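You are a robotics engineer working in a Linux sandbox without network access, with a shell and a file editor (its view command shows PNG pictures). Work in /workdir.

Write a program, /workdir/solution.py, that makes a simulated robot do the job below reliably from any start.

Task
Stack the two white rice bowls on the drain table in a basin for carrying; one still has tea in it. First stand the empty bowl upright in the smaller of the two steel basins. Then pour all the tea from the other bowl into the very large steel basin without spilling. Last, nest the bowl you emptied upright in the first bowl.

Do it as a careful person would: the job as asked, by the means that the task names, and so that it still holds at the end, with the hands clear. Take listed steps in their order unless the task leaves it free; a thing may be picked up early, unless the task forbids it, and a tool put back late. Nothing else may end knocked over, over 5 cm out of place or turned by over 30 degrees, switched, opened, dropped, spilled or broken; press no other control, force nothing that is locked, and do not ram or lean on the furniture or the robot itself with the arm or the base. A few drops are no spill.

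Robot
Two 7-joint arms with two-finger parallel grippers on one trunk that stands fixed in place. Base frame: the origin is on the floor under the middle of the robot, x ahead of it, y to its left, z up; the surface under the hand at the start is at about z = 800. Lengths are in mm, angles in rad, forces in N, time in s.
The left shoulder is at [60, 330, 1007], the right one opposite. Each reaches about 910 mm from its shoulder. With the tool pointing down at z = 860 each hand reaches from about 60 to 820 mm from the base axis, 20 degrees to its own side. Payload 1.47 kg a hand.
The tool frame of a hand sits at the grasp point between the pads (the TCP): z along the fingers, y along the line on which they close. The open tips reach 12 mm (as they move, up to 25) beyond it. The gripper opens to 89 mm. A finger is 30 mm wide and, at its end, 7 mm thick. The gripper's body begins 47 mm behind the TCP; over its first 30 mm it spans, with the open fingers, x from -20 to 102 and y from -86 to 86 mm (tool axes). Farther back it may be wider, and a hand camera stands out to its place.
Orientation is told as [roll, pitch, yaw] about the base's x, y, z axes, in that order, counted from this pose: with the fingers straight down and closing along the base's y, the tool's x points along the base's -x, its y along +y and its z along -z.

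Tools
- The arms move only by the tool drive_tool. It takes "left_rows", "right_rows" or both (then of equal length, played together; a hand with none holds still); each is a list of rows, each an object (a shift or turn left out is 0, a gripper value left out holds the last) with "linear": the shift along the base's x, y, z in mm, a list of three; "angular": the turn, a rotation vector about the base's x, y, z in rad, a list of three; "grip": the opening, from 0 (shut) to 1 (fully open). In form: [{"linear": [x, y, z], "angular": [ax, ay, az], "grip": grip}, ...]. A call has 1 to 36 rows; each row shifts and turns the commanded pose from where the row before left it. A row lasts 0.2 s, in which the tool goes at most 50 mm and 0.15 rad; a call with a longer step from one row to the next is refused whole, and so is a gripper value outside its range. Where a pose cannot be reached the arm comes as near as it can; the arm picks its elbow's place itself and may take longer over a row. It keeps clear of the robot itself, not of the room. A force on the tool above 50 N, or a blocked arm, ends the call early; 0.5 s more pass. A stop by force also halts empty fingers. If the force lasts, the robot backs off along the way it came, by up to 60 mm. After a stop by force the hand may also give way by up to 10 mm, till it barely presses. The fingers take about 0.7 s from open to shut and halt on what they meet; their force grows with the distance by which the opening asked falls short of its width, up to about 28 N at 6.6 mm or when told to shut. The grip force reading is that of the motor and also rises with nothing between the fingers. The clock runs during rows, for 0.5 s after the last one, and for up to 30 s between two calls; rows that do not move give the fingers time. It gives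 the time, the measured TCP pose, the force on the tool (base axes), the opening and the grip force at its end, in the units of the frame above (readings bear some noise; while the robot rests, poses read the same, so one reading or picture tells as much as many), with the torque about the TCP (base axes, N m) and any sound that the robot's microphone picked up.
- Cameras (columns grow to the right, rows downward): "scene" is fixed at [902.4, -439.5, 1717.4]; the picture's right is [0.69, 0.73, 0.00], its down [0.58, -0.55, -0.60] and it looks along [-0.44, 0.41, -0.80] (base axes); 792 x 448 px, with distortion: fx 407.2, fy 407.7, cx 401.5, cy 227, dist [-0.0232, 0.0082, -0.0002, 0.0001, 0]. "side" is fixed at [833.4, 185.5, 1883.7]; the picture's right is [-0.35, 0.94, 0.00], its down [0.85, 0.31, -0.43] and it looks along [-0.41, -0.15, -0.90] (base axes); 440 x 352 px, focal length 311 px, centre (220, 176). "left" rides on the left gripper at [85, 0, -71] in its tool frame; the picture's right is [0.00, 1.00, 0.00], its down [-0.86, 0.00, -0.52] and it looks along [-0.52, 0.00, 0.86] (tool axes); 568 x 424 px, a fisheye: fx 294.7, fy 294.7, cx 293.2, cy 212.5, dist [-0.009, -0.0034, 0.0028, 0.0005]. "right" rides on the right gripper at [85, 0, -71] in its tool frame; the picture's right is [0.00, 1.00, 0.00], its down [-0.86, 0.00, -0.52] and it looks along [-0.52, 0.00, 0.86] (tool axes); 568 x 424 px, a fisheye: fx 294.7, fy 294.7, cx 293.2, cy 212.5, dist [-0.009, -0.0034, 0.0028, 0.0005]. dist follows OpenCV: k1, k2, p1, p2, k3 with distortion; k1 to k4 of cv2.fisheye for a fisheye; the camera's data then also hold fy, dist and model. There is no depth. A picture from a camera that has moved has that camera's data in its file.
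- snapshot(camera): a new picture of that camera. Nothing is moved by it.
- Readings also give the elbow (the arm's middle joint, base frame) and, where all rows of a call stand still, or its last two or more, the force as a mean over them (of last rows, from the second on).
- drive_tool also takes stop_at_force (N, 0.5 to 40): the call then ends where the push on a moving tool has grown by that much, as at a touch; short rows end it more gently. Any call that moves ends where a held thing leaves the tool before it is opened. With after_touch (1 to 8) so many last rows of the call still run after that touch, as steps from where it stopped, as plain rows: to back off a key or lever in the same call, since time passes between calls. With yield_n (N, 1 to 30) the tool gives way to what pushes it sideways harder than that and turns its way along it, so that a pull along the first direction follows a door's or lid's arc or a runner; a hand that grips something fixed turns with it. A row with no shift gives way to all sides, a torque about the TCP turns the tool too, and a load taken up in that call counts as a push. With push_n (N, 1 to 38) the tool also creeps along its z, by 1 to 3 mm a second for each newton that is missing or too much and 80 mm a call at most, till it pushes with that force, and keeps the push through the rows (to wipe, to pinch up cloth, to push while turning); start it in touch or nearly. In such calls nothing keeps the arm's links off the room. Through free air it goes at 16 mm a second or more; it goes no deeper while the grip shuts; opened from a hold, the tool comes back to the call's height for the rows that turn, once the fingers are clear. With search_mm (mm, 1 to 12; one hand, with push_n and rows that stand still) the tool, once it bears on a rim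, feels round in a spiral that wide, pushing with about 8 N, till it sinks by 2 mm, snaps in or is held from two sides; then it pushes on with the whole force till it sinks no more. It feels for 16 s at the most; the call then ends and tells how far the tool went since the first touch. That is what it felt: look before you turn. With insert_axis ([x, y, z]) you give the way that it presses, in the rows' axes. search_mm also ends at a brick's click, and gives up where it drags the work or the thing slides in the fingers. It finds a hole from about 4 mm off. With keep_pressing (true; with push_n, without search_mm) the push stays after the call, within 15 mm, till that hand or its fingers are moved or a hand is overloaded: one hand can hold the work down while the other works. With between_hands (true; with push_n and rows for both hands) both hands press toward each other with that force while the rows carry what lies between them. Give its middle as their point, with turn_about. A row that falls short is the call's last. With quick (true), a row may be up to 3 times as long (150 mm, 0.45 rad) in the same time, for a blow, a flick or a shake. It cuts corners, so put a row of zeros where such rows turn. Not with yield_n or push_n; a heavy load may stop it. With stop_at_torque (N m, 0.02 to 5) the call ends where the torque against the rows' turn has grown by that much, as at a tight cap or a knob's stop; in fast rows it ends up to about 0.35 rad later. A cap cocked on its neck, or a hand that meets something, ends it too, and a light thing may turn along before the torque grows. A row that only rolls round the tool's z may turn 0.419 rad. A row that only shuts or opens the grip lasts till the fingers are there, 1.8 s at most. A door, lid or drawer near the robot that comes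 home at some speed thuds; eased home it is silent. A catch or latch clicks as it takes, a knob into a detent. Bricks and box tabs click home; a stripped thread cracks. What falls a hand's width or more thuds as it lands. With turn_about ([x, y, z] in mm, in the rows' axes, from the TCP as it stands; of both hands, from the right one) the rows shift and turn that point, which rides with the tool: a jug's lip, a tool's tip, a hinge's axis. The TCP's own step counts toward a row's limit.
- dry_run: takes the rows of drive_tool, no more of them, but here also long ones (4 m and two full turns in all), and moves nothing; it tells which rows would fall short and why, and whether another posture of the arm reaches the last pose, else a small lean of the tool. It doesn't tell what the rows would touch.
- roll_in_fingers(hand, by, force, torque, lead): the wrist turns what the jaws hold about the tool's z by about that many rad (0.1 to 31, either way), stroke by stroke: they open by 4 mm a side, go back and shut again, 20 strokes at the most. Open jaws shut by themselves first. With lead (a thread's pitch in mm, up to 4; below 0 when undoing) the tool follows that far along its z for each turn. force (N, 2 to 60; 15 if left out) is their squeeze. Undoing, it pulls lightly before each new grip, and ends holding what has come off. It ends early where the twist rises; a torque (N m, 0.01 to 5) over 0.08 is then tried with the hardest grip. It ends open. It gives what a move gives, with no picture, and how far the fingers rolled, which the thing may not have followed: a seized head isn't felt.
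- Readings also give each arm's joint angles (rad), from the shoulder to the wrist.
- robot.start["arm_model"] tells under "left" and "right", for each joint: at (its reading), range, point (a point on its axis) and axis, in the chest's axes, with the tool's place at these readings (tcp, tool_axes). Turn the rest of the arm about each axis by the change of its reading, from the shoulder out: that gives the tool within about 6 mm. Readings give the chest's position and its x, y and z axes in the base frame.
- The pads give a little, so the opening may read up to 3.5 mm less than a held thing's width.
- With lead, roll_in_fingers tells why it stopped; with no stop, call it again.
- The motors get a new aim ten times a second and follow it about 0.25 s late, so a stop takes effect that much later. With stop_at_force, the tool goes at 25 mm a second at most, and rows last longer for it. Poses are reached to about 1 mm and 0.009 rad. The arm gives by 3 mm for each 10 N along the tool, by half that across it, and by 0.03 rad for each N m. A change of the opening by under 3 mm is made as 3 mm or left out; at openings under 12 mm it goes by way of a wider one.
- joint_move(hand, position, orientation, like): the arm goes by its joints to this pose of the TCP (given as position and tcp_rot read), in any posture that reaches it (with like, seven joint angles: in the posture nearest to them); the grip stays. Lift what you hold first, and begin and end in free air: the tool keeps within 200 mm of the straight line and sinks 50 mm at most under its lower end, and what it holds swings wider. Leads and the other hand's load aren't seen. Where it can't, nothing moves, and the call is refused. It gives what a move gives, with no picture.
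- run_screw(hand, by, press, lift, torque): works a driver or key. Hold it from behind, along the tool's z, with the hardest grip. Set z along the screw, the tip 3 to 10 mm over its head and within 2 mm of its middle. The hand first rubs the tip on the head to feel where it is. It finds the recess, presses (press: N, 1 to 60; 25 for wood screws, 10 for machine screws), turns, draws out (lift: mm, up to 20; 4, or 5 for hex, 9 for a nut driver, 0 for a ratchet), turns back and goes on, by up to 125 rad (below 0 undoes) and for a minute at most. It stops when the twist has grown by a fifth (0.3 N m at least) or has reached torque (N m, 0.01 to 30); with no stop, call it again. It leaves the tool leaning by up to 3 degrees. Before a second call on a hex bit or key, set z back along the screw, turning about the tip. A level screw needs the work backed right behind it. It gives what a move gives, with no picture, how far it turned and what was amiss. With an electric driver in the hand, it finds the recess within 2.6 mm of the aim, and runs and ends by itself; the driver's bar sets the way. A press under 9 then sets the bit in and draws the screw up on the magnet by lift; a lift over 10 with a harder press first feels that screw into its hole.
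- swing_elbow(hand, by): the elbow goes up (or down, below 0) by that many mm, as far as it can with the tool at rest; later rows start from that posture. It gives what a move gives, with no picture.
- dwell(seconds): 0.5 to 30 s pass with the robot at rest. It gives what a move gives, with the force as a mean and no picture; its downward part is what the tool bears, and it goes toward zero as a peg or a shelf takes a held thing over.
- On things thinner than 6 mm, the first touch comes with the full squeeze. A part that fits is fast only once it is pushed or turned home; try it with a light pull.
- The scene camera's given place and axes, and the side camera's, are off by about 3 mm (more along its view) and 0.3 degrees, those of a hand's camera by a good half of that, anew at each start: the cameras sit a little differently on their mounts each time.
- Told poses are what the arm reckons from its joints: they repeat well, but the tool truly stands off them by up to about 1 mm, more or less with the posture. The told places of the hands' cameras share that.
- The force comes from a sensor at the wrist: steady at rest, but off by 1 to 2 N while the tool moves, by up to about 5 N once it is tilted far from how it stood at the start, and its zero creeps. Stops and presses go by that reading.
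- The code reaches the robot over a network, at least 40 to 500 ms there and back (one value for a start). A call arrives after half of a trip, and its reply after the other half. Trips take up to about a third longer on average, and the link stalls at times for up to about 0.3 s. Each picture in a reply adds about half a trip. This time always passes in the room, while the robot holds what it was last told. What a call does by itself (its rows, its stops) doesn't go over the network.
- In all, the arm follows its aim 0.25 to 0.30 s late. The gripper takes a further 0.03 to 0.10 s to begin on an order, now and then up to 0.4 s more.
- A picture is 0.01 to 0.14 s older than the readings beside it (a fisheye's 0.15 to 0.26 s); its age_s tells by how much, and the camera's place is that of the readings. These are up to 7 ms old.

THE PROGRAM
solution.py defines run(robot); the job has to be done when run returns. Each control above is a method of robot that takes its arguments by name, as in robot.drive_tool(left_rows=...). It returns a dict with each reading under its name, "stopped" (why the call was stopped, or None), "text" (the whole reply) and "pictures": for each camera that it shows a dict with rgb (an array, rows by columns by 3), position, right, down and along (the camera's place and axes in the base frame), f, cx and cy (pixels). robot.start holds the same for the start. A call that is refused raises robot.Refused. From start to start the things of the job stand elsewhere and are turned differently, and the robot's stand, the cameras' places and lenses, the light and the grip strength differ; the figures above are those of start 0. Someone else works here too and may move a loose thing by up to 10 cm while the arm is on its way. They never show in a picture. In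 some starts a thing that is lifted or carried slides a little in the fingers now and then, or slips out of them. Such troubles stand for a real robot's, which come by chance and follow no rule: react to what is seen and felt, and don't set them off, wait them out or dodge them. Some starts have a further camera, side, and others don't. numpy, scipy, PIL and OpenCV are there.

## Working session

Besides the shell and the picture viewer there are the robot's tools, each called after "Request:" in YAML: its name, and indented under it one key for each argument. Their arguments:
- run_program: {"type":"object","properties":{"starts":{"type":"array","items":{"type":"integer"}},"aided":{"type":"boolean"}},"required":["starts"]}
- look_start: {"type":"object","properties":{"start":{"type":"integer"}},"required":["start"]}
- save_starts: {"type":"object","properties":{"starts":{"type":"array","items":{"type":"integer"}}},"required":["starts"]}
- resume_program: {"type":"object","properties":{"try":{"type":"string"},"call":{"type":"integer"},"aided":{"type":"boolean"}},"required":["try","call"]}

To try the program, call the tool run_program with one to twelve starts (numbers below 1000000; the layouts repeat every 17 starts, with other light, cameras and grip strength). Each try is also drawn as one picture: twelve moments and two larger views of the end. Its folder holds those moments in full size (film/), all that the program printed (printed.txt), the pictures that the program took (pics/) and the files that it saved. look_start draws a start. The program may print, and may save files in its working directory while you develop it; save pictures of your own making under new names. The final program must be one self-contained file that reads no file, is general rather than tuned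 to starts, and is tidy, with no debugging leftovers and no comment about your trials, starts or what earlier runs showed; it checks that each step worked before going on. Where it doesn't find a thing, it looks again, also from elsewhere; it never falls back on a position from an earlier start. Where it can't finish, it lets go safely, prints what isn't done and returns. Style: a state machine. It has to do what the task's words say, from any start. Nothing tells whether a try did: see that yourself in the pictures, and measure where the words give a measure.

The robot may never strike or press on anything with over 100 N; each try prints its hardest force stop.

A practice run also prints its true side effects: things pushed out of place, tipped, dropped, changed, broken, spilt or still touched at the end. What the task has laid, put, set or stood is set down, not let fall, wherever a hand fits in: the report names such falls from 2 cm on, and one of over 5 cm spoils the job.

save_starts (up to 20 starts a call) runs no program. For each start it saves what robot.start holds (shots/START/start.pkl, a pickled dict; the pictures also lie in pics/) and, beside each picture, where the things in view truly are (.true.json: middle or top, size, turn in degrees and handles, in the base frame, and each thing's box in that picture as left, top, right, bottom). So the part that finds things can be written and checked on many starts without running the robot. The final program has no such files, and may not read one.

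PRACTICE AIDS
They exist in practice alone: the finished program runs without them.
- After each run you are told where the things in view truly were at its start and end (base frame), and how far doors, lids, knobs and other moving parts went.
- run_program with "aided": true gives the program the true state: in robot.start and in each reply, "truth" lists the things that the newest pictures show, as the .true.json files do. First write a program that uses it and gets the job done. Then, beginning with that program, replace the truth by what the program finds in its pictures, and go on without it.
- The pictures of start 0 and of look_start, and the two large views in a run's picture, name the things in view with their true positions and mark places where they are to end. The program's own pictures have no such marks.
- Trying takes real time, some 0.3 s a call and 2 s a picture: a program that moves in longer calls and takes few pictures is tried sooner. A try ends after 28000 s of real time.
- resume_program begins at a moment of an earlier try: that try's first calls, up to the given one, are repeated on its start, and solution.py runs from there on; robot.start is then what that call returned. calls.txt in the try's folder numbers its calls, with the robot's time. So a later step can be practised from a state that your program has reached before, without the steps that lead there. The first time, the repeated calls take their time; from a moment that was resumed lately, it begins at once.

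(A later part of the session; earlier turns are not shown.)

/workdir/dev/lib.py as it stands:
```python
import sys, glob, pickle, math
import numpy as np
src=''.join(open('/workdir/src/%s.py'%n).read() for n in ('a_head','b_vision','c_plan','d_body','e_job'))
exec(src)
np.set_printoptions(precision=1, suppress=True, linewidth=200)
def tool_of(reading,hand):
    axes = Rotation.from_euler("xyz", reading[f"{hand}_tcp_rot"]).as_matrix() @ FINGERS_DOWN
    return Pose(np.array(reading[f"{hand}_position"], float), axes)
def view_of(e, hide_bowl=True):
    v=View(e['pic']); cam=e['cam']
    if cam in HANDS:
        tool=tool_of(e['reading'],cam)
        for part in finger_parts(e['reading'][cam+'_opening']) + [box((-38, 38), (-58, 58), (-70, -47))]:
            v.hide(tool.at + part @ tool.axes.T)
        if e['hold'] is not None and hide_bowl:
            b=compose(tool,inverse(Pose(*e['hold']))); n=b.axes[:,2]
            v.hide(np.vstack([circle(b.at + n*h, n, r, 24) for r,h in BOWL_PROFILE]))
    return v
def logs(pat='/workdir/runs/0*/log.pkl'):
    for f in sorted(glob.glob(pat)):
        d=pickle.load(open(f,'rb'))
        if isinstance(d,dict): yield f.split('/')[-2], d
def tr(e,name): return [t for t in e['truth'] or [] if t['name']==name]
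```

```bash
cd /workdir && sed -n 520,900p solution.py
```

```text
        self.shoulder = self.points[0]
        self.reach = max(norm(self.forward(np.r_[0, 0, 0, bend, 0, 0, 0])[1][4] - self.shoulder)
                         for bend in np.linspace(self.low[3], self.high[3], 60))

    def forward(self, joints):
        """The tool's pose, and a point and the axis of each joint."""
        rotation, shift = np.eye(3), np.zeros(3)
        points, axes = np.empty((7, 3)), np.empty((7, 3))
        for n, angle in enumerate(joints - self.home):
            points[n], axes[n] = rotation @ self.points[n] + shift, rotation @ self.axes[n]
            rotation = rotation @ turn(self.axes[n], angle)
            shift = points[n] - rotation @ self.points[n]
        return compose(Pose(shift, rotation), self.tool), points, axes

    def follow(self, joints, paths, obstacles):
        """The cost of some paths (infinite where they can't be followed), and the joints after them."""
        worst, travel = np.ones(6), 0.0
        for goal in waypoints(paths):
            before = joints
            for attempt in range(4):
                tool, points, axes = self.forward(joints)
                error = np.r_[(goal.at - tool.at) / 300, rotation_vector(goal.axes @ tool.axes.T)]
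                if attempt and abs(error).max() < 0.006:
                    break
                jacobian = np.vstack([np.cross(axes, tool.at - points).T / 300, axes.T])
                joints = joints + jacobian.T @ np.linalg.solve(jacobian @ jacobian.T + 1e-3 * np.eye(6), error)
            links = np.array([points[3], (points[3] + points[4]) / 2, points[4], points[6],
                              goal.at - goal.axes[:, 2] * 170])
            margins = (2 - abs(error).max() / 0.01,
                       (self.reach - 4 - norm(points[4] - self.shoulder)) / 40,
                       (np.minimum(joints - self.low, self.high - joints).min() - 0.05) / 0.35,
                       (0.9 - abs(joints - before).max()) / 0.45,
                       (clearance(goal.at + HAND_POINTS @ goal.axes.T, obstacles, TABLE_Z + 15) - 3) / 15,
                       (clearance(links, obstacles, TABLE_Z) - LINK_RADIUS) / 30)
            worst = np.minimum(worst, margins)
            if worst.min() < 0:
                return math.inf, joints
            travel += norm(joints - before)
        return float(((1 - worst) ** 2).sum()) + 0.02 * travel, joints

    def rank(self, joints, options, obstacles):
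        """The options that can be followed, the best first, as (cost, joints after, option)."""
        rated = [(*self.follow(joints, option.paths, obstacles), option) for option in options]
        return sorted(((cost + option.cost, after, option) for cost, after, option in rated if cost < math.inf),
                      key=lambda entry: entry[0])

    def picks(self, tool, ring, depth, obstacles):
        """Ways to go to a bowl, pinch it and lift it."""
        fingers = np.vstack(finger_parts(STRADDLE_OPENING))
        for offset in PINCH_SIDES:
            azimuth = azimuth_of(self.shoulder - ring.centre) + offset
            bowl = bowl_pose(ring.centre, azimuth, ring.normal)
            for side in (1, -1):
                for lean in (0, 0.3, 0.6) if offset else (0,):
                    hold = pinch(side, math.copysign(lean, offset * side), depth)
                    grasp, hover = compose(bowl, hold), compose(backed_off(bowl, HOVER), hold)
                    if (clearance(grasp.at + HAND_POINTS @ grasp.axes.T, obstacles, TABLE_Z + 15) < 3
                            or clearance(grasp.at + fingers @ grasp.axes.T, obstacles, DRAIN_Z) < 1):
                        continue
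                    for path in lines(tool, hover):
                        yield Option(hold, azimuth, [path, line(hover, grasp), carrying(lifting(bowl), hold)],
                                     0.1 * abs(offset) + 1.2 * lean)

    def pours(self, tool, hold, basin):
        """Ways to take the held bowl over a basin, tip it out and bring it back up."""
        bowl = compose(tool, inverse(hold))
        for azimuth in np.arange(0, 2 * math.pi, math.pi / 8):
            tipping = pouring(basin, azimuth)
            over = bowl_pose(np.r_[tipping(0).at[:2], CARRY_Z], azimuth)
            for path in lines(bowl, over):
                legs = [path, line(over, tipping(0)), tipping, part_of(tipping, 1, 0), line(tipping(0), over)]
                yield Option(hold, azimuth, [carrying(leg, hold) for leg in legs], 0.0)

    def settings(self, tool, hold, seat, room):
        """Ways to take the held bowl over a seat, lower it and draw the hand back."""
        bowl = compose(tool, inverse(hold))
        for offset in PINCH_SIDES:
            azimuth = azimuth_of(self.shoulder - seat) + offset
            down = bowl_pose(seat - heading(azimuth) * room, azimuth)
            over = Pose(np.r_[down.at[:2], CARRY_Z], down.axes)
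            for path in lines(bowl, over):
                legs = [path, line(over, down), line(down, backed_off(down, HOVER))]
                yield Option(hold, azimuth, [carrying(leg, hold) for leg in legs], 0.05 * abs(offset))

    def lookouts(self, tool, place, height):
        """Ways to put the hand's camera at a height over a place, the fingers out of its sight."""
        for offset in np.arange(-math.pi, math.pi, math.pi / 4):
            azimuth = azimuth_of(place - self.shoulder) + offset
            for lean in (0.0, 0.4):
                axes = turn(UP, azimuth) @ turn((0, 1, 0), -lean) @ FINGERS_DOWN
                camera = place + UP * height - heading(azimuth) * height * math.tan(0.45 + lean)
                for path in lines(tool, Pose(camera - axes @ CAMERA_IN_TOOL, axes)):
                    yield Option(None, azimuth, [path], lean)

    def parkings(self, tool):
        """Ways to a place of rest, high up and out to the arm's own side."""
        place = self.shoulder + [210, math.copysign(210, self.shoulder[1]), 190]
        for yaw in np.arange(0, 2 * math.pi, math.pi / 4):
            for path in lines(tool, Pose(place, turn(UP, yaw) @ FINGERS_DOWN)):
                yield Option(None, yaw, [path], 0.0)

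    def plan(self, joints, tool, legs, obstacles, wanted=4):
        """Options for the first of some legs that let the others follow, by the cost of the whole.

        A leg makes its options from the tool's pose and its hold on the bowl."""
        def cost_of_rest(joints, option, rest):
            if not rest:
                return 0.0
            for cost, after, following in self.rank(joints, rest[0](option.paths[-1](1), option.hold), obstacles)[:4]:
                cost += cost_of_rest(after, following, rest[1:])
                if cost < math.inf:
                    return cost
            return math.inf

        found = []
        for cost, after, option in self.rank(joints, legs[0](tool, None), obstacles)[:30]:
            cost += cost_of_rest(after, option, legs[1:])
            if cost < math.inf:
                found.append((cost, option))
                if len(found) >= wanted:
                    break
        return sorted(found, key=lambda entry: entry[0])


# ---------------------------------------------------------------- the robot's controls

class Body:
    """Moves, grips and pictures, and the newest readings."""

    def __init__(self, robot):
        self.robot, self.reading = robot, robot.start
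        self.fixed_cameras = [name for name in robot.start["pictures"] if name not in HANDS]
        self.camera_advance = dict.fromkeys(HANDS, 0.0)      # how far ahead of its told place a camera sits

    def tool(self, hand):
        axes = Rotation.from_euler("xyz", self.reading[f"{hand}_tcp_rot"]).as_matrix() @ FINGERS_DOWN
        return Pose(np.array(self.reading[f"{hand}_position"], float), axes)

    def joints(self, hand):
        return np.array(self.reading[f"{hand}_joint angles"], float)

    def opening(self, hand):
        return self.reading[f"{hand}_opening"]

    def _rows(self, hand, poses):
        return [{"linear": (b.at - a.at).tolist(), "angular": rotation_vector(b.axes @ a.axes.T).tolist()}
                for a, b in zip([self.tool(hand)] + poses, poses)]

    def _drive(self, hand, rows, **options):
        try:
            self.reading = self.robot.drive_tool(**{f"{hand}_rows": rows}, **options)
        except self.robot.Refused as refusal:
            raise Trouble(f"a move was refused ({refusal})") from refusal
        return self.reading["stopped"]

    def reaches(self, hand, paths):
        rows = self._rows(hand, waypoints(paths, 150, 0.4))[:36]
        try:
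            return "fall short" not in self.robot.dry_run(**{f"{hand}_rows": rows})["text"]
        except self.robot.Refused:
            return False

    def move(self, hand, path, speed, opening=None):
        """Go along a path, easing in and out; speed is the peak in mm/s, with 300 mm for a rad."""
        shift = speed * ROW_TIME / 1.5
        count = max(2, steps_for(path, shift, shift / 300))
        calls = math.ceil(count / 36)
        ramp = np.linspace(0, 1, math.ceil(count / calls) + 1)[1:]
        for call in range(calls):
            rows = self._rows(hand, [path((call + t * t * (3 - 2 * t)) / calls) for t in ramp])
            if opening is not None:
                rows[0]["grip"] = opening / FULL_OPENING
            stopped = self._drive(hand, rows)
            if stopped:
                raise Trouble(f"the {hand} hand was stopped ({stopped})")
        goal, tool = path(1), self.tool(hand)
        if norm(goal.at - tool.at) > 10 or norm(rotation_vector(goal.axes @ tool.axes.T)) > 0.08:
            raise Trouble(f"the {hand} hand fell short of its goal")

    def feel(self, hand, goal, force):
        """Creep toward a pose until something is touched; tells whether something was."""
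        path = line(self.tool(hand), goal)
        count = min(36, steps_for(path, 2.5, 0.02))
        rows = self._rows(hand, [path(t) for t in np.linspace(0, 1, count + 1)[1:]])
        return bool(self._drive(hand, rows, stop_at_force=force))

    def grip(self, hand, opening):
        self._drive(hand, [{"grip": opening / FULL_OPENING}, {}, {}])

    def wait(self, seconds):
        self.reading = self.robot.dwell(seconds=seconds)

    def view(self, camera, picture=None):
        """A camera's view, from a new picture unless one is given."""
        view = View(picture or self.robot.snapshot(camera=camera)["pictures"][camera],
                    self.camera_advance.get(camera, 0.0))
        if camera in HANDS:
            tool = self.tool(camera)
            for part in finger_parts(self.opening(camera)) + [box((-38, 38), (-58, 58), (-70, -47))]:
                view.hide(tool.at + part @ tool.axes.T)
        return view

    def calibrate(self, hand, view, ring):
        """Correct the place of a hand's camera along its view, by a ring whose height is known."""
        fit = view.fit_ring(ring.centre, UP, ring.radius)
        if fit.support > 0.6:
            advance = self.camera_advance[hand] + (ring.centre[2] - fit.centre[2]) / view.axes[2, 2]
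            self.camera_advance[hand] = float(np.clip(advance, -7, 7))



# ---------------------------------------------------------------- the job

class State(Enum):
    SURVEY = auto()       # find both basins and both bowls
    APPROACH = auto()     # choose a hand and a pinch, and hover over the bowl
    GRASP = auto()        # straddle the bowl's wall and shut the fingers
    LIFT = auto()
    TO_BIG = auto()       # carry the tea over the big basin
    POUR = auto()
    TO_SEAT = auto()      # carry the bowl over the small basin
    SET_DOWN = auto()
    SHORTEN = auto()      # pinch nearer the rim, where the finger doesn't keep the bowls apart
    SETTLE = auto()       # level the upper bowl and lower it the rest of the way
    INSPECT = auto()      # see that the bowl stands as it should
    DEEPEN = auto()       # stand down a bowl that has slid in the fingers, and pinch it deeper
    RECOVER = auto()      # get clear after trouble and go on from what is seen
    STOP = auto()         # stand down what is held and park the hand, done or not


class Step(IntEnum):
    STAND, POUR, NEST, NONE = range(4)


class Job:
    STEP_WORDS = ("stand the empty bowl in the small basin", "pour the tea into the big basin",
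                  "nest the emptied bowl in the first")
    SHAPES = {"big basin": BIG, "small basin": SMALL, "empty bowl": BOWL, "tea bowl": BOWL}
    MOST_TROUBLES, MOST_DEEPENINGS, MOST_STATES = 7, 7, 100
    MOST_POURS = 3                # what is still brown after so many is dregs

    def __init__(self, robot):
        self.robot, self.body = robot, Body(robot)
        self.arms = {hand: Arm(robot.start, hand) for hand in HANDS}
        self.things = {}          # name: the rim where it last stood
        self.step = Step.STAND
        self.spilt = False
        self.deepenings = self.pours = 0
        self.hand = None          # the hand at work
        self.parked = set()
        self.option = None        # the chosen way to do the present leg
        self.hold = None          # the tool's pose in the frame of the bowl it holds

    def run(self):
        state, troubles = State.SURVEY, 0
        for _ in range(self.MOST_STATES):
            try:
                state = getattr(self, state.name.lower())()
            except Trouble as trouble:
                print(f"{state.name}: {trouble}")
                troubles += 1
                state = State.RECOVER if troubles <= self.MOST_TROUBLES else State.STOP
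            if state is State.STOP:
                break
        self.stop()
        undone = [words for step, words in enumerate(self.STEP_WORDS)
                  if step >= self.step or (step == Step.POUR and self.spilt)]
        print("Not done: " + "; ".join(undone) + "." if undone else
              "Done: the tea is in the big basin and the bowls are stacked in the small one.")

    # ---- states

    def survey(self):
        views = [self.body.view(name, picture) for name, picture in self.robot.start["pictures"].items()]
        for place in SURVEY_PLACES:
            if self.find_all(views):
                return State.APPROACH
            hand = "left" if place[1] > 0 else "right"
            self.take_over(hand)
            self.look_at(np.array(place))
            views = [self.body.view(name) for name in [hand] + self.body.fixed_cameras] + views[:2]
        if self.find_all(views):
            return State.APPROACH
        print("The two basins and the two bowls were not all found.")
        return State.STOP

    def approach(self):
        ring = self.things[self.bowl_name]
        depth = SHORT_PINCH if self.is_in_lower_bowl() else self.full_pinch
        choices = []
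        for hand, arm in self.arms.items():
            obstacles = self.obstacles(hand)
            legs = [lambda tool, hold: arm.picks(tool, ring, depth, obstacles)] + self.legs_to_go(arm)
            switching = 0.0 if hand == self.hand else 0.1
            choices += [(cost + switching, hand, option) for cost, option
                        in arm.plan(self.body.joints(hand), self.body.tool(hand), legs, obstacles)]
        for _, hand, option in sorted(choices, key=lambda choice: choice[0]):
            self.take_over(hand)
            if gap(option.paths[0](0).at, self.tool.at) < 5 and self.body.reaches(hand, option.paths):
                self.option = option
                self.move(option.paths[0], FREE_SPEED, STRADDLE_OPENING)
                return State.GRASP if self.locate(self.bowl_name) < 15 else State.APPROACH
        raise Trouble(f"no hand can take the {self.bowl_name} to where it has to go")

    def grasp(self):
        self.go_to(self.grasp_pose(48), CAREFUL_SPEED)
        if self.locate(self.bowl_name) > 7:
            self.go_to(shifted(self.tool, UP * 60), CAREFUL_SPEED)
            return State.APPROACH
        if not self.pinch_at(self.grasp_pose(0), self.option.hold):
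            raise Trouble("the fingers did not shut on the bowl's wall")
        return State.SETTLE if self.is_in_lower_bowl() else State.LIFT

    def lift(self):
        self.carry(lifting(self.held_bowl))
        return self.next_with_bowl()

    def to_big(self):
        self.option = self.set_out(self.hand, self.legs_to_go(self.arm), self.carry_speed)
        moved = self.locate("big basin")
        if self.has_slid():
            return State.DEEPEN
        return State.POUR if moved < 15 else State.TO_BIG

    def pour(self):
        def tipping(begin, end):
            return part_of(pouring(self.things["big basin"].centre, self.option.azimuth), begin, end)

        self.carry(line(self.held_bowl, tipping(0, 1)(0)))
        if self.locate("big basin") > 15:
            self.rise()
            return State.TO_BIG
        for begin, end in ((0.0, 0.3), (0.3, 0.6), (0.6, 1.0)):
            self.carry(line(self.held_bowl, tipping(begin, end)(0)), POUR_SPEED, least=2)
            self.carry(tipping(begin, end), POUR_SPEED)
            self.look()
            if self.has_slid(SLID_FAR):
                break
        else:
            self.body.wait(2.5)
        self.carry(tipping(end, 0), CARRY_SPEED)
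        view = self.look()
        if end == 1.0:
            self.pours += 1
            if not holds_tea([view], self.held_rim) or self.pours >= self.MOST_POURS:
                self.step = Step.NEST
        self.rise()
        return self.next_with_bowl()

    def to_seat(self):
        self.option = self.set_out(self.hand, self.legs_to_go(self.arm), self.carry_speed)
        return State.SET_DOWN if self.locate(self.seat_name) < 15 else State.TO_SEAT

    def set_down(self):
        aside = -heading(self.option.azimuth) * self.finger_room
        self.carry(line(self.held_bowl, bowl_pose(self.seat() + aside + UP * 48, self.option.azimuth)))
        if self.locate(self.seat_name) > 8:
            self.rise()
            return State.TO_SEAT
        self.lower(self.seat() + aside)
        if self.step is Step.NEST and self.pinch_depth > SHORT_PINCH + 3:
            return State.SHORTEN
        self.let_go()
        return State.INSPECT

    def shorten(self):
        if self.pinch_again(SHORT_PINCH, inward=(RELEASE_OPENING - self.body.opening(self.hand)) / 2):
            return State.SETTLE
        self.let_go()
        return State.INSPECT

    def settle(self):
        self.go_to(shifted(self.tool, UP * 6), CAREFUL_SPEED)
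        self.lower(np.r_[self.held_bowl.at[:2], self.seat()[2]])
        self.let_go()
        return State.INSPECT

    def inspect(self):
        self.locate("small basin")
        self.locate(self.bowl_name)
        if not self.is_seated():
```

```bash
cd /workdir && sed -n 900,1249p solution.py
```

```text
        if not self.is_seated():
            raise Trouble(f"the {self.bowl_name} does not stand as it should")
        self.step = Step(self.step + 1)
        return State.STOP if self.step is Step.NONE else State.APPROACH

    def deepen(self):
        print(f"The {self.bowl_name} has slid in the fingers; taking it anew.")
        self.deepenings += 1
        self.stand_aside()
        if not self.pinch_again(self.full_pinch):
            raise Trouble("the fingers did not shut on the bowl's wall")
        return State.LIFT

    def recover(self):
        if len(self.things) < len(self.SHAPES):
            return State.SURVEY
        if self.hold is not None:
            self.rise()
            self.draw_in()
            if self.best_way(self.hand, self.legs_to_go(self.arm)):
                return self.next_with_bowl()
            self.stand_aside()
        if self.hand is None:
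            self.take_over("left" if self.things[self.bowl_name].centre[1] > 0 else "right")
        self.get_clear()
        self.search()
        return State.INSPECT if self.step is not Step.POUR and self.is_seated() else State.APPROACH

    def stop(self):
        try:
            if self.hold is not None:
                self.rise()
                self.stand_aside()
            if self.hand:
                self.get_clear()
                self.park(self.hand)
        except Trouble as trouble:
            print(f"While stopping: {trouble}")

    # ---- what is known

    @property
    def bowl_name(self):
        return "empty bowl" if self.step is Step.STAND else "tea bowl"

    @property
    def seat_name(self):
        return "small basin" if self.step is Step.STAND else "empty bowl"

    @property
    def carry_speed(self):
        return TEA_SPEED if self.step is Step.POUR else CARRY_SPEED

    @property
    def full_pinch(self):
        return PLAIN_PINCH if self.step is Step.STAND else DEEP_PINCH

    @property
    def finger_room(self):
        return ROOM_IN_SMALL if self.step is Step.STAND else 0.0

    @property
    def arm(self):
        return self.arms[self.hand]

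    @property
    def tool(self):
        return self.body.tool(self.hand)

    @property
    def held_bowl(self):
        return compose(self.tool, inverse(self.hold))

    @property
    def held_rim(self):
        bowl = self.held_bowl
        return Ring(bowl.at, bowl.axes[:, 2], BOWL.radius, 1.0)

    @property
    def pinch_depth(self):
        """How far the fingertips reach down the held bowl's wall."""
        return -(self.hold.at + self.hold.axes[:, 2] * FINGER_TIP)[2] / math.cos(WALL_LEAN)

    def has_slid(self, least_depth=SLID):
        return self.pinch_depth < least_depth and self.deepenings < self.MOST_DEEPENINGS

    def is_over(self, name, place):
        return gap(place, self.things[name].centre) < self.things[name].radius - 30

    def is_in_lower_bowl(self):
        return self.step is Step.NEST and self.is_over("small basin", self.things["tea bowl"].centre)

    def seat(self):
        """Where the middle of the present bowl's rim is to end."""
        below = self.things[self.seat_name].centre
        return np.r_[below[:2], RIM_IN_BASIN + (0.0 if self.step is Step.STAND else NEST_RISE)]

    def is_seated(self):
        ring, basin = self.things[self.bowl_name], self.things["small basin"]
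        return (gap(ring.centre, basin.centre) < 28 and abs(ring.centre[2] - self.seat()[2]) < 8
                and tilt_of(ring.normal) < UPRIGHT)

    def grasp_pose(self, distance):
        ring = self.things[self.bowl_name]
        bowl = bowl_pose(ring.centre, self.option.azimuth, ring.normal)
        return compose(backed_off(bowl, distance), self.option.hold)

    def obstacles(self, hand):
        """The other things, the trunk, and the columns that the arms stand on."""
        things = [Obstacle(ring.centre, ring.radius + 1) for name, ring in self.things.items()
                  if name != self.bowl_name]
        columns = [Obstacle(arm.shoulder, 70) if name == hand else Obstacle(arm.shoulder + UP * 150, 110)
                   for name, arm in self.arms.items()]
        return things + columns + [Obstacle(np.array(self.robot.start["chest position"]) + UP * 1000, 50)]

    def next_with_bowl(self):
        self.look()
        far_to_go_with_tea = self.step is Step.POUR and not self.is_over("big basin", self.held_bowl.at)
        if self.has_slid(SLID_WITH_TEA if far_to_go_with_tea else SLID):
            return State.DEEPEN
        return State.TO_BIG if self.step is Step.POUR else State.TO_SEAT

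    # ---- seeing

    def find_all(self, views):
        found = {}
        for name in ("big basin", "small basin"):
            shape = self.SHAPES[name]
            rings = find_rings(views, shape.radius, TABLE_Z + shape.height, WORK_AREA, found.values(), 1)
            if not rings or rings[0].support < 0.45:
                return False
            found[name] = rings[0]
        for ring in find_rings(views, BOWL.radius, RIM_ON_DRAIN, WORK_AREA, list(found.values())):
            if ring.support > 0.45:
                found.setdefault("tea bowl" if holds_tea(views, ring) else "empty bowl", ring)
        if len(found) == len(self.SHAPES):
            self.things = found
        return bool(self.things)

    def look(self):
        """The working hand's view. A held bowl's seat in the fingers is measured in it."""
        view = self.body.view(self.hand)
        if self.hold is not None:
            rim = find_held_bowl(view, self.tool, self.hold)
            if rim.support > 0.35:
                outward = align(rim.normal, UP) @ (self.tool.at + self.tool.axes[:, 2] * PAD - rim.centre)
                self.hold = compose(inverse(bowl_pose(rim.centre, azimuth_of(outward), rim.normal)), self.tool)
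        return view

    def locate(self, name):
        """Find a thing anew, if need be with more cameras and from higher up; tells how far it has moved."""
        before = self.things[name]
        for attempt in range(5):
            if attempt > 1:
                self.look_at(before.centre + heading(2.1 * attempt) * 60, 120 + 60 * attempt)
            views = [self.look()]
            if self.hold is not None:
                rim = self.held_rim
                views[0].hide(np.vstack([circle(rim.centre + rim.normal * height, rim.normal, radius, 24)
                                         for radius, height in BOWL_PROFILE]))
            if attempt:
                views += [self.body.view(camera) for camera in self.body.fixed_cameras]
            ring = (self.recognise(name, views, around(before.centre, 10), [before.centre[2]])
                    or self.recognise(name, views, around(before.centre, 150), [before.centre[2]]))
            if ring:
                self.things[name] = ring
                if abs(ring.centre[2] - RIM_ON_DRAIN) < 0.01:
                    self.body.calibrate(self.hand, views[0], ring)
                return math.inf if attempt > 1 else gap(ring.centre, before.centre)
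        raise Trouble(f"the {name} is not to be seen")

    def search(self):
        """Find the present bowl wherever it may have come to stand, and see whether it has lost its tea."""
        name = self.bowl_name
        last = self.things[name].centre
        heights = {RIM_ON_DRAIN, RIM_IN_BASIN, self.seat()[2]}
        for attempt in range(4):
            self.look_at(last + heading(2.1 * attempt) * 40 * attempt, 200 + 50 * attempt)
            views = [self.look()] + [self.body.view(camera) for camera in self.body.fixed_cameras]
            for basin in ("big basin", "small basin"):
                known = self.things[basin]
                self.things[basin] = self.recognise(basin, views, around(known.centre, 130), [known.centre[2]]) or known
            ring = self.recognise(name, views, around(last, 150 + 100 * attempt), heights)
            if ring:
                self.things[name] = ring
                if self.step is Step.POUR and not holds_tea(views, ring) and not self.is_over("big basin", ring.centre):
                    self.spilt = True
                return
        raise Trouble(f"the {name} is not to be seen")

    def recognise(self, name, views, area, heights):
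        """The rim of a thing within an area, or None. The first view is the working hand's."""
        shape = self.SHAPES[name]
        avoid = [self.things["big basin"]] if shape is SMALL else []
        if name == self.bowl_name == "empty bowl":
            avoid = [self.things["tea bowl"]]
        rings = [ring for height in heights for ring in find_rings(views, shape.radius, height, area, avoid)]
        if shape is BIG:
            rings += [Ring(np.r_[floor.centre[:2], TABLE_Z + BIG.height], UP, BIG.radius, floor.support)
                      for floor in find_rings(views, BIG_FLOOR.radius, TABLE_Z + BIG_FLOOR.height, area)]
        if name == self.bowl_name:
            rings = [refined(views[0], ring) for ring in rings if ring.support > 0.3]
        if name == "empty bowl":
            rings = [ring for ring in rings if not holds_tea(views, ring)]
        if name == "tea bowl":
            rings = [ring for ring in rings if not self.is_lower_bowl(views, ring)]
        return max((ring for ring in rings if ring.support > 0.5), key=likelihood, default=None)

    def is_lower_bowl(self, views, ring):
        return (self.is_over("small basin", ring.centre) and ring.centre[2] < RIM_IN_BASIN + 3
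                and not holds_tea(views, ring))

    # ---- moving

    def move(self, path, speed, opening=None, hand=None):
        hand = hand or self.hand
        self.parked.discard(hand)
        try:
            self.body.move(hand, path, speed, opening)
        finally:
            self.check_hold()

    def check_hold(self):
        if self.hold is not None and self.body.opening(self.hand) < THINNEST_WALL:
            self.things[self.bowl_name] = self.held_rim._replace(normal=UP)
            self.hold = None
            raise Trouble(f"the {self.bowl_name} slipped out of the fingers")

    def go_to(self, pose, speed, opening=None):
        self.move(line(self.tool, pose), speed, opening)

    def carry(self, path, speed=CAREFUL_SPEED, least=0):
        """Take the held bowl along a path, unless that moves its rim by less than least."""
        a, b = path(0), path(1)
        if norm(b.at - a.at) + BOWL.radius * norm(b.axes[:, 2] - a.axes[:, 2]) >= least:
            self.move(carrying(path, self.hold), speed)

    def rise(self):
        bowl = self.held_bowl
        azimuth = azimuth_of(align(bowl.axes[:, 2], UP) @ bowl.axes[:, 0])
        self.carry(line(bowl, bowl_pose(np.r_[bowl.at[:2], CARRY_Z], azimuth)), least=2)

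    def draw_in(self):
        """Bring an arm that is stretched far out nearer its shoulder, where it turns more freely."""
        shoulder = self.arm.shoulder
        excess = min(gap(self.tool.at, shoulder) - 600, 120)
        if excess > 10:
            self.go_to(shifted(self.tool, heading(azimuth_of(shoulder - self.tool.at)) * excess), TEA_SPEED)

    def pinch_at(self, goal, hold):
        """Slide the open fingers over the bowl's wall to a pose and shut them; tells whether they hold it."""
        for _ in range(2):
            if not self.body.feel(self.hand, goal, 4.0):
                break
        if norm(goal.at - self.tool.at) > 8:
            raise Trouble("the fingers met something before they straddled the bowl's wall")
        bowl = compose(goal, inverse(hold))
        self.body.grip(self.hand, 0)
        if THINNEST_WALL < self.body.opening(self.hand) < THICKEST_WALL:
            self.hold = compose(inverse(bowl), self.tool)
        return self.hold is not None

    def pinch_again(self, depth, inward=0.0):
        """Shift the pinch along the wall of a bowl that is borne; the hand gives way inward as it opens."""
        bowl = self.held_bowl
        hold = compose(backed_off(Pose(np.zeros(3), np.eye(3)), self.pinch_depth - depth), self.hold)
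        self.hold = None
        self.go_to(shifted(self.tool, -bowl.axes[:, 0] * inward), CAREFUL_SPEED, RELEASE_OPENING)
        return self.pinch_at(compose(shifted(bowl, -bowl.axes[:, 0] * inward / 2), hold), hold)

    def lower(self, seat):
        """Lower the held bowl until it touches down."""
        highest = seat + UP * (self.pinch_depth + 7)
        self.carry(line(self.held_bowl, bowl_pose(highest, self.option.azimuth)))
        goal = compose(bowl_pose(seat - UP * 10, self.option.azimuth), self.hold)
        for _ in range(3):
            touched = self.body.feel(self.hand, goal, 2.5)
            self.check_hold()
            if touched and self.held_bowl.at[2] < highest[2] - 1:
                self.things[self.bowl_name] = Ring(seat, UP, BOWL.radius, 1.0)
                return
        raise Trouble("the bowl did not touch down at the height of its seat")

    def stand_aside(self):
        """Stand the held bowl in the big basin if it is over that, else where it stood before."""
        place, room = self.things[self.bowl_name].centre, 0.0
        if self.step is not Step.STAND and self.is_over("big basin", self.held_bowl.at):
            place, room = np.r_[self.things["big basin"].centre[:2], RIM_IN_BASIN], ROOM_IN_BIG
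        missing = UP * max(self.full_pinch - self.pinch_depth, 0)
        legs = [lambda tool, hold: self.arm.settings(tool, self.hold, place - missing, room)]
        self.option = self.set_out(self.hand, legs, self.carry_speed)
        self.lower(place - heading(self.option.azimuth) * room)

    def let_go(self):
        """Open the fingers a little and draw them back along the wall."""
        self.hold = None
        self.go_to(shifted(self.tool, UP * 1.5), CAREFUL_SPEED, max(RELEASE_OPENING, self.body.opening(self.hand)))
        back = backed_off(bowl_pose(np.zeros(3), self.option.azimuth), 1).at
        self.go_to(shifted(self.tool, back * 40), 35)
        self.go_to(shifted(self.tool, back * (HOVER - 40)), CARRY_SPEED)

    def legs_to_go(self, arm):
        """The legs of the present bowl's trip that follow its lifting."""
        legs = [lambda tool, hold: arm.settings(tool, hold or self.hold, self.seat(), self.finger_room)]
        if self.step is Step.POUR:
            legs.insert(0, lambda tool, hold: arm.pours(tool, hold or self.hold, self.things["big basin"].centre))
        return legs

    def best_way(self, hand, legs):
        """The best option for the first of some legs that the robot itself agrees it can reach, or None."""
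        plans = self.arms[hand].plan(self.body.joints(hand), self.body.tool(hand), legs, self.obstacles(hand))
        return next((option for _, option in plans if self.body.reaches(hand, option.paths)), None)

    def set_out(self, hand, legs, speed, opening=None):
        """Go along the first path of the best way to do some legs; gives that way."""
        option = self.best_way(hand, legs)
        if option is None:
            raise Trouble(f"the {hand} hand finds no way to go on")
        self.move(option.paths[0], speed, opening, hand)
        return option

    def look_at(self, place, height=280):
        """Bring the working hand's camera over a place; a held bowl stays level."""
        if self.hold is None:
            legs = [lambda tool, hold: self.arm.lookouts(tool, place, height)]
            self.set_out(self.hand, legs, FREE_SPEED, FULL_OPENING)
        else:
            self.carry(line(self.held_bowl, Pose(np.r_[place[:2], CARRY_Z + height / 4], self.held_bowl.axes)))

    def park(self, hand):
        if hand not in self.parked:
            self.set_out(hand, [lambda tool, hold: self.arms[hand].parkings(tool)], FREE_SPEED)
            self.parked.add(hand)

    def take_over(self, hand):
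        """Make this the working hand, with the other one out of its way."""
        if self.hand not in (None, hand):
            self.get_clear()
        self.park("left" if hand == "right" else "right")
        self.hand = hand

    def get_clear(self):
        """Take the working hand up and away from the things."""
        if self.hold is not None or self.tool.at[2] < CARRY_Z - 50:
            self.let_go()
        self.draw_in()


def run(robot):
    Job(robot).run()
```

```bash
cd /workdir && cat dev/tail.py && cat dev/held.py && ls runs/011_start23 runs/011_start23/pics && cat runs/011_start23/trace.txt 2>/dev/null | head -80
```

```text
# ======== practice-only logging ========
import pickle as _pk, traceback as _tb
np.set_printoptions(precision=1, suppress=True, linewidth=200)
_job = []
def _tr(rep):
    return ' '.join('%s%s/%s' % (t['name'][0], [int(v) for v in t['centre']], t['tilt']) for t in rep.get('truth', []) if t['name'] in ('white rice bowl', 'steel basin', 'big steel basin'))
class _Spy:
    def __init__(s, r): s.r = r; s.start = r.start; s.Refused = r.Refused; s.log = []; s.truth = _tr(r.start); s.n = 0
    def __getattr__(s, name):
        def call(**kw):
            rep = getattr(s.r, name)(**kw); s.n += 1
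            j = _job[0]
            if name == 'snapshot':
                s.log.append(dict(n=s.n, cam=kw['camera'], pic=rep['pictures'][kw['camera']], truth=rep.get('truth'), reading={k: v for k, v in j.body.reading.items() if k not in ('pictures', 'truth', 'text')}, hold=None if j.hold is None else tuple(j.hold), steps=int(j.step)))
                t = _tr(rep)
                if t != s.truth and t: print('      #%d true' % s.n, t); s.truth = t
            elif name == 'dry_run':
                if 'fall short' in rep['text']: print('      #%d dry:' % s.n, rep['text'][:200])
            else:
                h = 'left' if 'left_rows' in kw else 'right' if 'right_rows' in kw else j.hand
                extra = [l[:150] for l in rep['text'].split('\n') if not l.startswith(('left', 'right', 'chest', 'time_s'))]
                if extra or 'stop_at_force' in kw or VERBOSE: print('      #%d' % s.n, name, h, rep['time_s'], rep[h + '_position'], 'F', rep[h + '_wrist_force'], 'op', rep[h + '_opening'], extra)
            return rep
        return call
VERBOSE = False
_states = []
def _dump(j):
    L = lambda t: None if t is None else [np.asarray(x).tolist() for x in t]
    return dict(things={k: L(v) for k, v in j.things.items()}, steps_done=int(j.step), hand=j.hand, parked=list(j.parked), hold=L(j.hold),
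                option=None if j.option is None else (L(j.option.hold), j.option.azimuth), advance=dict(j.body.camera_advance))
def _load(j, d):
    P = lambda t: None if t is None else Pose(np.array(t[0]), np.array(t[1]))
    j.things = {k: Ring(np.array(v[0]), np.array(v[1]), v[2], v[3]) for k, v in d['things'].items()}
    j.step, j.hand, j.parked, j.hold = Step(d['steps_done']), d['hand'], set(d['parked']), P(d['hold'])
    j.option = d['option'] and Option(P(d['option'][0]), d['option'][1], [], 0); j.body.camera_advance = d['advance']
    j.body.fixed_cameras = d.get('fixed', ['scene'])
def _wrap(name, show):
    f = getattr(Job, name)
    def g(self, *a, **k):
        if show is None:
            print('%s t=%.0f #%d %s' % (name.upper(), self.body.reading['time_s'], self.robot.n, self.hand)); _states.append((self.robot.n, name, _dump(self))); return f(self, *a, **k)
        r = f(self, *a, **k); show(self, a, r); return r
    setattr(Job, name, g)
for _s in State:
    _wrap(_s.name.lower(), None)
def _ring(r): return 'None' if r is None else '%s tilt %.1f s%.2f' % (r.centre, math.degrees(tilt_of(r.normal)), r.support)
_wrap('recognise', lambda j, a, r: print('    saw', a[0], len(a[1]), _ring(r)))
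_wrap('find_all', lambda j, a, r: print('    all', r, '; '.join(k + ' ' + _ring(v) for k, v in j.things.items())))
_cal = Body.calibrate
def _cal2(s, hand, view, ring):
    _cal(s, hand, view, ring); print('    advance %.1f' % s.camera_advance[hand])
Body.calibrate = _cal2
def _depth(j):
    T = [t for t in j.robot.log[-1]['truth'] or [] if t['name'] == 'white rice bowl']
    if not T: return None
    b = j.held_bowl; c = min((np.array(t['centre']) for t in T), key=lambda c: norm(c - b.at + 25 * b.axes[:, 2]))
    return round(float((c + 25.5 * b.axes[:, 2] - j.tool.at - j.tool.axes[:, 2] * FINGER_TIP) @ b.axes[:, 2]), 1)
def _hold(j, a, r):
    if j.hold is not None:
        h = j.hold; tip = h.at + h.axes[:, 2] * FINGER_TIP; n = h.axes[2]
        print('    held tip', tip, 'swing %.1f wall %.1f' % (math.degrees(math.asin(n[0])), math.degrees(math.atan2(abs(n[1]), -n[2]))), 'mid', j.held_rim.centre - 25.5 * j.held_rim.normal, 'tilt %.1f' % math.degrees(tilt_of(j.held_rim.normal)), 's%.2f' % _sup[0], 'op', j.body.opening(j.hand), 'truedepth', _depth(j))
_wrap('look', _hold)
_sup = [0]; _fhb = find_held_bowl
def find_held_bowl(*a):
    r = _fhb(*a); _sup[0] = r.support; return r
def run(robot):
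    import sys, io
    out = sys.stdout; sys.stdout = buf = io.StringIO()
    spy = _Spy(robot); job = Job(spy); _job[:] = [job]
    print('true', spy.truth)
    try: EXPERIMENT(job) if 'EXPERIMENT' in globals() else job.run()
    except Exception: _tb.print_exc(); print(_tb.format_exc())
    _pk.dump(dict(log=spy.log, start=robot.start, states=_states), open('log.pkl', 'wb'))
    sys.stdout = out; text = buf.getvalue(); open('trace.txt', 'w').write(text)
    print(' | '.join(l[:110] for l in text.split('\n') if l and not l.startswith((' ', 'true')) and ' t=' not in l))
exec(open('/workdir/dev/lib.py').read())
ims=[]; allr=[]
for run,d in logs(*sys.argv[1:2]):
    line=[]
    for e in d['log']:
        if e['cam'] not in HANDS or e['hold'] is None: continue
        tool=tool_of(e['reading'],e['cam']); hold=Pose(*e['hold']); v=view_of(e,False)
        T=tr(e,'white rice bowl')
        g=find_held_bowl(v,tool,hold)
        if not T: continue
        mid=g.centre-25.5*g.normal; t=min(T,key=lambda t:norm(t['centre']-mid))
        err=v.axes@(mid-t['centre']); line.append((e['n'],g,err,v,math.degrees(tilt_of(g.normal))-t['tilt']))
    if not line: continue
    med=np.median([l[2] for l in line],0)
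    for n,g,err,v,dt in line:
        allr.append((g.support,norm(err-med),abs(dt)))
        if g.support<0.52 or norm(err-med)>4:
            print(run[4:],n,'s%.2f'%g.support,err-med,'dt %.1f'%dt,end=' | ')
            im=np.clip(v.rgb[...,::-1]*1.3,0,255).astype(np.uint8).copy()
            px=v.project(circle(g.centre,g.normal,g.radius,60)); w=v.match(px,.9)[2]
            for p,ww,s in zip(px,w,v.shows(px)):
                if s: cv2.circle(im,(int(p[0]+.5),int(p[1]+.5)),1,(0,255,0) if ww>.4 else (0,0,255),-1)
            c=px.mean(0).astype(int); x=max(0,min(c[0]-140,568-280)); ims.append(cv2.putText(im[100:380,x:x+280].copy(),run[9:]+' %d'%n,(3,14),0,.5,(0,255,255)))
a=np.array(allr); print('\n',len(a),'support pct',np.percentile(a[:,0],[0,2,10,50]).round(2).tolist(),'err pct',np.percentile(a[:,1],[50,90,98,100]),'tilt',np.percentile(a[:,2],[50,90,98,100]))
ims=(ims+[np.zeros((280,280,3),np.uint8)]*8)[:8]
cv2.imwrite('/workdir/pics/m.png',np.vstack([np.hstack(ims[:4]),np.hstack(ims[4:])]))
runs/011_start23:
calls.txt
film
film.png
log.pkl
pics
printed.txt
solution.py
trace.txt

runs/011_start23/pics:
000_left.json
000_left.png
000_right.json
000_right.png
000_scene.json
000_scene.png
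000_side.json
000_side.png
009_right.json
009_right.png
011_right.json
011_right.png
016_right.json
016_right.png
019_right.json
019_right.png
025_right.json
025_right.png
037_right.json
037_right.png
041_right.json
041_right.png
043_right.json
043_right.png
052_right.json
052_right.png
054_right.json
054_right.png
058_right.json
058_right.png
061_right.json
061_right.png
067_right.json
067_right.png
071_right.json
071_right.png
073_right.json
073_right.png
077_right.json
077_right.png
081_right.json
081_right.png
084_right.json
084_right.png
088_right.json
088_right.png
090_right.json
090_right.png
094_right.json
094_right.png
096_right.json
096_right.png
110_right.json
110_right.png
111_right.json
111_right.png
true w[631, -152, 795]/0 s[374, 191, 829]/0 w[686, 109, 795]/0 b[340, -140, 843]/0
SURVEY t=0 #0 None
    all True big basin [ 337.6 -142.6  886. ] tilt 0.0 s0.81; small basin [373.1 188.5 857. ] tilt 0.0 s0.81; empty bowl [ 628.8 -153.   820. ] tilt 0.0 s0.82; tea bowl [685.7 107.8 820. ] tilt 0.0 s0.74
APPROACH t=0 #0 None
    saw empty bowl 1 [ 632.4 -146.6  820. ] tilt 0.0 s0.89
    advance 3.4
GRASP t=19 #6 right
      #8 true w[617, -97, 795]/0 s[374, 191, 829]/0 w[686, 109, 795]/0 b[340, -140, 843]/0
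    saw empty bowl 1 None
    saw empty bowl 1 [616.4 -93.2 820. ] tilt 0.0 s0.79
    advance 3.3
APPROACH t=27 #9 right
    saw empty bowl 1 [617.3 -94.7 820. ] tilt 0.0 s0.82
    advance 6.1
GRASP t=30 #12 right
    saw empty bowl 1 [616.6 -95.  820. ] tilt 0.0 s0.72
    advance 5.4
      #15 drive_tool right 40.2 [589.7, -146.7, 822.3] F [0.5, 0.1, 0.0] op 29.5 []
LIFT t=42 #16 right
      #18 true w[604, -116, 938]/1 s[374, 191, 829]/0 w[686, 109, 795]/0 b[340, -140, 843]/0
    held tip [ 53.2   0.4 -12.9] swing 3.1 wall 17.1 mid [ 606.6 -113.1  934. ] tilt 5.0 s0.36 op 5.8 truedepth 17.0
DEEPEN t=47 #18 right
The empty bowl has slid in the fingers; taking it anew.
      #22 drive_tool right 58.8 [612.4, -155.2, 826.8] F [-0.2, 0.1, -0.8] op 5.8 ["stopped in row 13 (right hand): the force on the tool changed by as much as was asked; the commanded pose now lies on the row's line, as far along as "]
      #24 drive_tool right 62.2 [612.5, -152.0, 818.5] F [0.1, 0.2, 0.1] op 16.9 []
LIFT t=64 #25 right
      #27 true w[613, -121, 939]/5 s[374, 191, 829]/0 w[686, 109, 795]/0 b[340, -140, 843]/0
    held tip [ 52.4   1.  -17.2] swing 6.0 wall 17.3 mid [ 612.7 -117.5  933.4] tilt 3.0 s0.41 op 5.8 truedepth 22.8
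TO_SEAT t=69 #27 right
      #30 true w[373, 190, 943]/6 s[374, 191, 829]/0 w[686, 109, 795]/0 b[340, -140, 843]/0
    held tip [57.5  0.2 -3. ] swing 0.5 wall 11.4 mid [378.9 200.2 929.1] tilt 8.0 s0.38 op 5.8 truedepth 17.9
    saw small basin 1 [375.7 191.2 857. ] tilt 0.0 s0.77
SET_DOWN t=76 #30 right
      #32 true w[374, 185, 894]/10 s[374, 191, 829]/0 w[686, 109, 795]/0 b[340, -140, 843]/0
    held tip [56.6  0.3 -6.3] swing 1.6 wall 12.6 mid [378.1 193.4 880.8] tilt 1.5 s0.39 op 5.8 truedepth 19.3
    saw small basin 1 [374.9 190.5 857. ] tilt 0.0 s0.73
      #34 drive_tool right 86.2 [345.8, 142.9, 864.4] F [0.7, -0.3, -0.1] op 5.8 []
      #35 drive_tool right 88.0 [345.1, 141.8, 863.5] F [0.3, 0.3, 0.2] op 5.8 ["stopped in row 1 (right hand): the force on the tool changed by as much as was asked; the commanded pose now lies on the row's line, as far along as t"]
INSPECT t=94 #38 right
      #39 true w[369, 181, 831]/0 s[373, 190, 829]/0 w[686, 109, 795]/0 b[340, -140, 843]/0
    saw small basin 1 [373.  190.1 857. ] tilt 0.0 s0.82
    saw empty bowl 1 [369.  182.9 855.6] tilt 0.0 s0.96
APPROACH t=94 #40 right
    saw tea bowl 1 [687.5 113.  820. ] tilt 0.0 s0.84
    advance 2.5
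GRASP t=104 #43 right
    saw tea bowl 1 [689.1 112.6 820. ] tilt 0.0 s0.70
    advance 3.7
      #46 drive_tool right 114.0 [642.9, 79.7, 816.2] F [0.2, 0.0, -0.2] op 29.9 []
LIFT t=116 #47 right
      #49 true w[369, 181, 831]/0 s[373, 190, 829]/0 w[668, 98, 937]/3 b[340, -140, 843]/0
    held tip [ 43.9  -0.3 -33. ] swing -2.1 wall 24.5 mid [665.6  96.9 941.3] tilt 4.1 s0.75 op 6.5 truedepth 28.9
TO_BIG t=121 #49 right
      #52 true w[369, 181, 831]/0 s[373, 190, 829]/0 w[345, -158, 934]/2 b[340, -140, 843]/0
    held tip [ 45.4  -0.2 -31.5] swing -1.5 wall 23.5 mid [ 345.6 -159.8  936.9] tilt 1.4 s0.67 op 6.5 truedepth 28.6
    saw big basin 1 [ 336.8 -139.4  886. ] tilt 0.0 s0.70
POUR t=130 #52 right
      #54 true w[369, 181, 831]/0 s[373, 190, 829]/0 w[345, -157, 872]/0 b[340, -140, 843]/0
    held tip [ 45.2  -0.3 -31.8] swing -1.6 wall 23.5 mid [ 345.  -158.7  875.4] tilt 0.2 s0.67 op 6.5 truedepth 28.5
    saw big basin 1 [ 340. -139.  886.] tilt 0.0 s0.80
      #57 true w[369, 181, 831]/0 s[373, 190, 829]/0 w[357, -179, 894]/30 b[340, -140, 843]/0
    held tip [ 43.3  -0.4 -33.7] swing -2.5 wall 24.4 mid [ 357.  -179.5  899.1] tilt 30.9 s0.63 op 6.5 truedepth 29.6
      #60 true w[369, 181, 831]/0 s[373, 190, 829]/0 w[360, -184, 913]/58 b[340, -140, 843]/0
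    held tip [ 43.6  -0.3 -33.6] swing -2.4 wall 24.1 mid [ 357.9 -183.2  918. ] tilt 59.3 s0.66 op 6.5 truedepth 29.8
      #62 true w[369, 181, 831]/0 s[373, 190, 829]/0 w[355, -174, 925]/99 b[340, -140, 843]/0
    held tip [ 44.1  -0.3 -33.4] swing -2.3 wall 23.9 mid [ 352.3 -171.5  927.2] tilt 99.9 s0.78 op 6.5 truedepth 30.5
      #65 true w[369, 181, 831]/0 s[373, 190, 829]/0 w[349, -155, 870]/1 b[340, -140, 843]/0
    held tip [ 44.3  -0.2 -32.3] swing -1.4 wall 23.7 mid [ 349.7 -157.3  873.5] tilt 0.8 s0.67 op 6.5 truedepth 28.8
      #67 true w[369, 181, 831]/0 s[373, 190, 829]/0 w[349, -155, 935]/1 b[340, -140, 843]/0
    held tip [ 45.4  -0.2 -30.9] swing -1.6 wall 23.2 mid [ 348.7 -156.1  937.3] tilt 0.4 s0.63 op 6.5 truedepth 28.5
TO_SEAT t=178 #67 right
      #70 true w[369, 181, 831]/0 s[373, 190, 829]/0 w[369, 185, 934]/1 b[340, -140, 843]/0
    held tip [ 46.2  -0.2 -29.9] swing -1.5 wall 23.3 mid [369.2 184.4 935.9] tilt 0.3 s0.64 op 6.5 truedepth 28.0
    saw empty bowl 1 [369.5 183.6 855.6] tilt 0.0 s0.95
SET_DOWN t=184 #70 right
      #72 true w[369, 181, 831]/0 s[373, 190, 829]/0 w[369, 184, 887]/0 b[340, -140, 843]/0
    held tip [ 45.   -0.3 -30.7] swing -1.8 wall 23.2 mid [369.  181.9 889. ] tilt 0.4 s0.63 op 6.5 truedepth 28.7
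    saw empty bowl 1 [369.6 183.6 855.6] tilt 0.0 s0.85
      #74 drive_tool right 193.8 [342.6, 136.4, 877.1] F [0.8, 0.8, -1.1] op 6.5 ["stopped in row 11 (right hand): the force on the tool changed by as much as was asked; the commanded pose now lies on the row's line, as far along as "]
SHORTEN t=194 #74 right
```

```bash
cd /workdir && cat dev/lib.py dev/brief.py dev/mont.py dev/sub.py build.sh; ls dev runs
```

```text
import sys, glob, pickle, math
import numpy as np
src=''.join(open('/workdir/src/%s.py'%n).read() for n in ('a_head','b_vision','c_plan','d_body','e_job'))
exec(src)
np.set_printoptions(precision=1, suppress=True, linewidth=200)
def tool_of(reading,hand):
    axes = Rotation.from_euler("xyz", reading[f"{hand}_tcp_rot"]).as_matrix() @ FINGERS_DOWN
    return Pose(np.array(reading[f"{hand}_position"], float), axes)
def view_of(e, hide_bowl=True):
    v=View(e['pic']); cam=e['cam']
    if cam in HANDS:
        tool=tool_of(e['reading'],cam)
        for part in finger_parts(e['reading'][cam+'_opening']) + [box((-38, 38), (-58, 58), (-70, -47))]:
            v.hide(tool.at + part @ tool.axes.T)
        if e['hold'] is not None and hide_bowl:
            b=compose(tool,inverse(Pose(*e['hold']))); n=b.axes[:,2]
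            v.hide(np.vstack([circle(b.at + n*h, n, r, 24) for r,h in BOWL_PROFILE]))
    return v
def logs(pat='/workdir/runs/0*/log.pkl'):
    for f in sorted(glob.glob(pat)):
        d=pickle.load(open(f,'rb'))
        if isinstance(d,dict): yield f.split('/')[-2], d
def tr(e,name): return [t for t in e['truth'] or [] if t['name']==name]
import sys,re,glob
for d in sys.argv[1:]:
    L=open(d+'/trace.txt').read().split('\n'); out=[]; st=''; prev=None
    for l in L:
        if re.match(r'[A-Z_]+ t=',l): out.append(l.split()[0].replace('TO_','>').replace('SETT','TT')[:2].capitalize())
        m=re.search(r'held tip \[\s*(\S+)\s+(\S+)\s+(\S+)\s*\].* s(\S+) op (\S+) truedepth (\S+)',l)
        if m:
            a=(-float(m[3]),float(m[6]) if m[6]!='None' else -99)
            if prev is None or abs(a[0]-prev[0])>2 or abs(a[1]-prev[1])>2 or out[-1]=='Li' or float(m[4])<0.55:
                out.append('%.0f/%.0f'%a+('!' if float(m[4])<0.55 else '')); prev=a
        if 'None' in l and 'saw' in l: out.append('MISS')
    last=[l for l in L if ' true ' in l]
    print(d.split('start')[-1],' '.join(out),'||',re.sub(r' b\[.*','',last[-1].split('true')[1]).replace(', ',',') if last else '')
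import sys,glob
from PIL import Image, ImageDraw
import numpy as np
# usage: mont.py cols scale gain files...
cols,sc,gain=int(sys.argv[1]),float(sys.argv[2]),float(sys.argv[3]); fs=sys.argv[4:]
w,h=int(568*sc),int(424*sc)
W=Image.new('RGB',(w*cols,h*((len(fs)+cols-1)//cols)))
for j,f in enumerate(fs):
    im=Image.open(f).convert('RGB'); im=Image.fromarray(np.clip(np.array(im)*gain,0,255).astype(np.uint8)); im.thumbnail((w,h),Image.LANCZOS)
    ImageDraw.Draw(im).text((3,3),f.split('/')[-1],fill=(255,255,0)); W.paste(im,((j%cols)*w,(j//cols)*h))
W.save('/workdir/pics/m.png')
def sub(f,*pairs):
    s=open('/workdir/'+f).read()
    for a,b in pairs:
        assert s.count(a)==1,(f,a,s.count(a))
        s=s.replace(a,b)
    open('/workdir/'+f,'w').write(s)
def between(f,a,b,new):
    s=open('/workdir/'+f).read(); i=s.index(a); j=s.index(b,i) if b else len(s)
    open('/workdir/'+f,'w').write(s[:i]+new+s[j:])
#!/bin/sh
cd /workdir; cat src/a_head.py src/b_vision.py src/c_plan.py src/d_body.py src/e_job.py > solution.py
[ "$1" = dev ] && cat dev/tail.py >> solution.py
python3 -c "import ast;ast.parse(open('solution.py').read())"; wc -l solution.py
dev:
base.py
brief.py
cam.py
exp.py
fitnull.py
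held.py
kin.py
lean.py
lib.py
loc.py
mont.py
ov.py
plan.py
plan2.py
plantest.py
resid.py
ringscan.py
see.py
seetest.py
sub.py
tail.py
tealevel.py
vis1.py
vis2.py

runs:
002_start2
003_start2
005_start0
006_start1
006_start2
006_start3
006_start4
006_start5
006_start6
006_start7
006_start8
007_start10
007_start11
007_start12
007_start13
007_start14
007_start15
007_start16
007_start5
007_start7
007_start9
008_start11
008_start12
009_start12
010_start0
010_start11
010_start14
010_start5
010_start7
010_start9
011_start17
011_start18
011_start19
011_start20
011_start21
011_start22
011_start23
011_start24
011_start25
011_start26
011_start27
011_start28
```

```bash
cd /workdir && python3 dev/held.py '/workdir/runs/011_*/log.pkl'
```

```text
start17 17 s0.53 [ 2.7  4.4 -7. ] dt 4.7 | start21 15 s0.59 [ 1.1  2.1 -3.5] dt 1.0 | start21 49 s0.39 [-8.1  2.6  4. ] dt 11.0 | start22 15 s0.43 [1. 3. 0.] dt 1.9 | start22 17 s0.49 [-1.5  0.2  2.4] dt -0.1 | start22 33 s0.51 [-7.3 -0.9 26.1] dt 12.8 | start22 54 s0.43 [ 0.9  2.  -0.4] dt 2.1 | start22 56 s0.38 [-1.3  0.2  2.2] dt 0.6 | start23 30 s0.50 [-2.6 -3.1  4.9] dt -1.1 | start23 32 s0.39 [-10.6  -9.2  22.2] dt -6.5 | start23 65 s0.49 [0.2 1.  0. ] dt -0.3 | start28 12 s0.70 [ 0.3  1.5 -3.9] dt -0.8 | start28 17 s0.55 [ 0.9  2.8 -2.9] dt 0.8 | 
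 158 support pct [0.38, 0.43, 0.56, 0.71] err pct [ 1.1  2.6  8.4 27.1] tilt [ 0.6  1.4  4.4 12.8]
```

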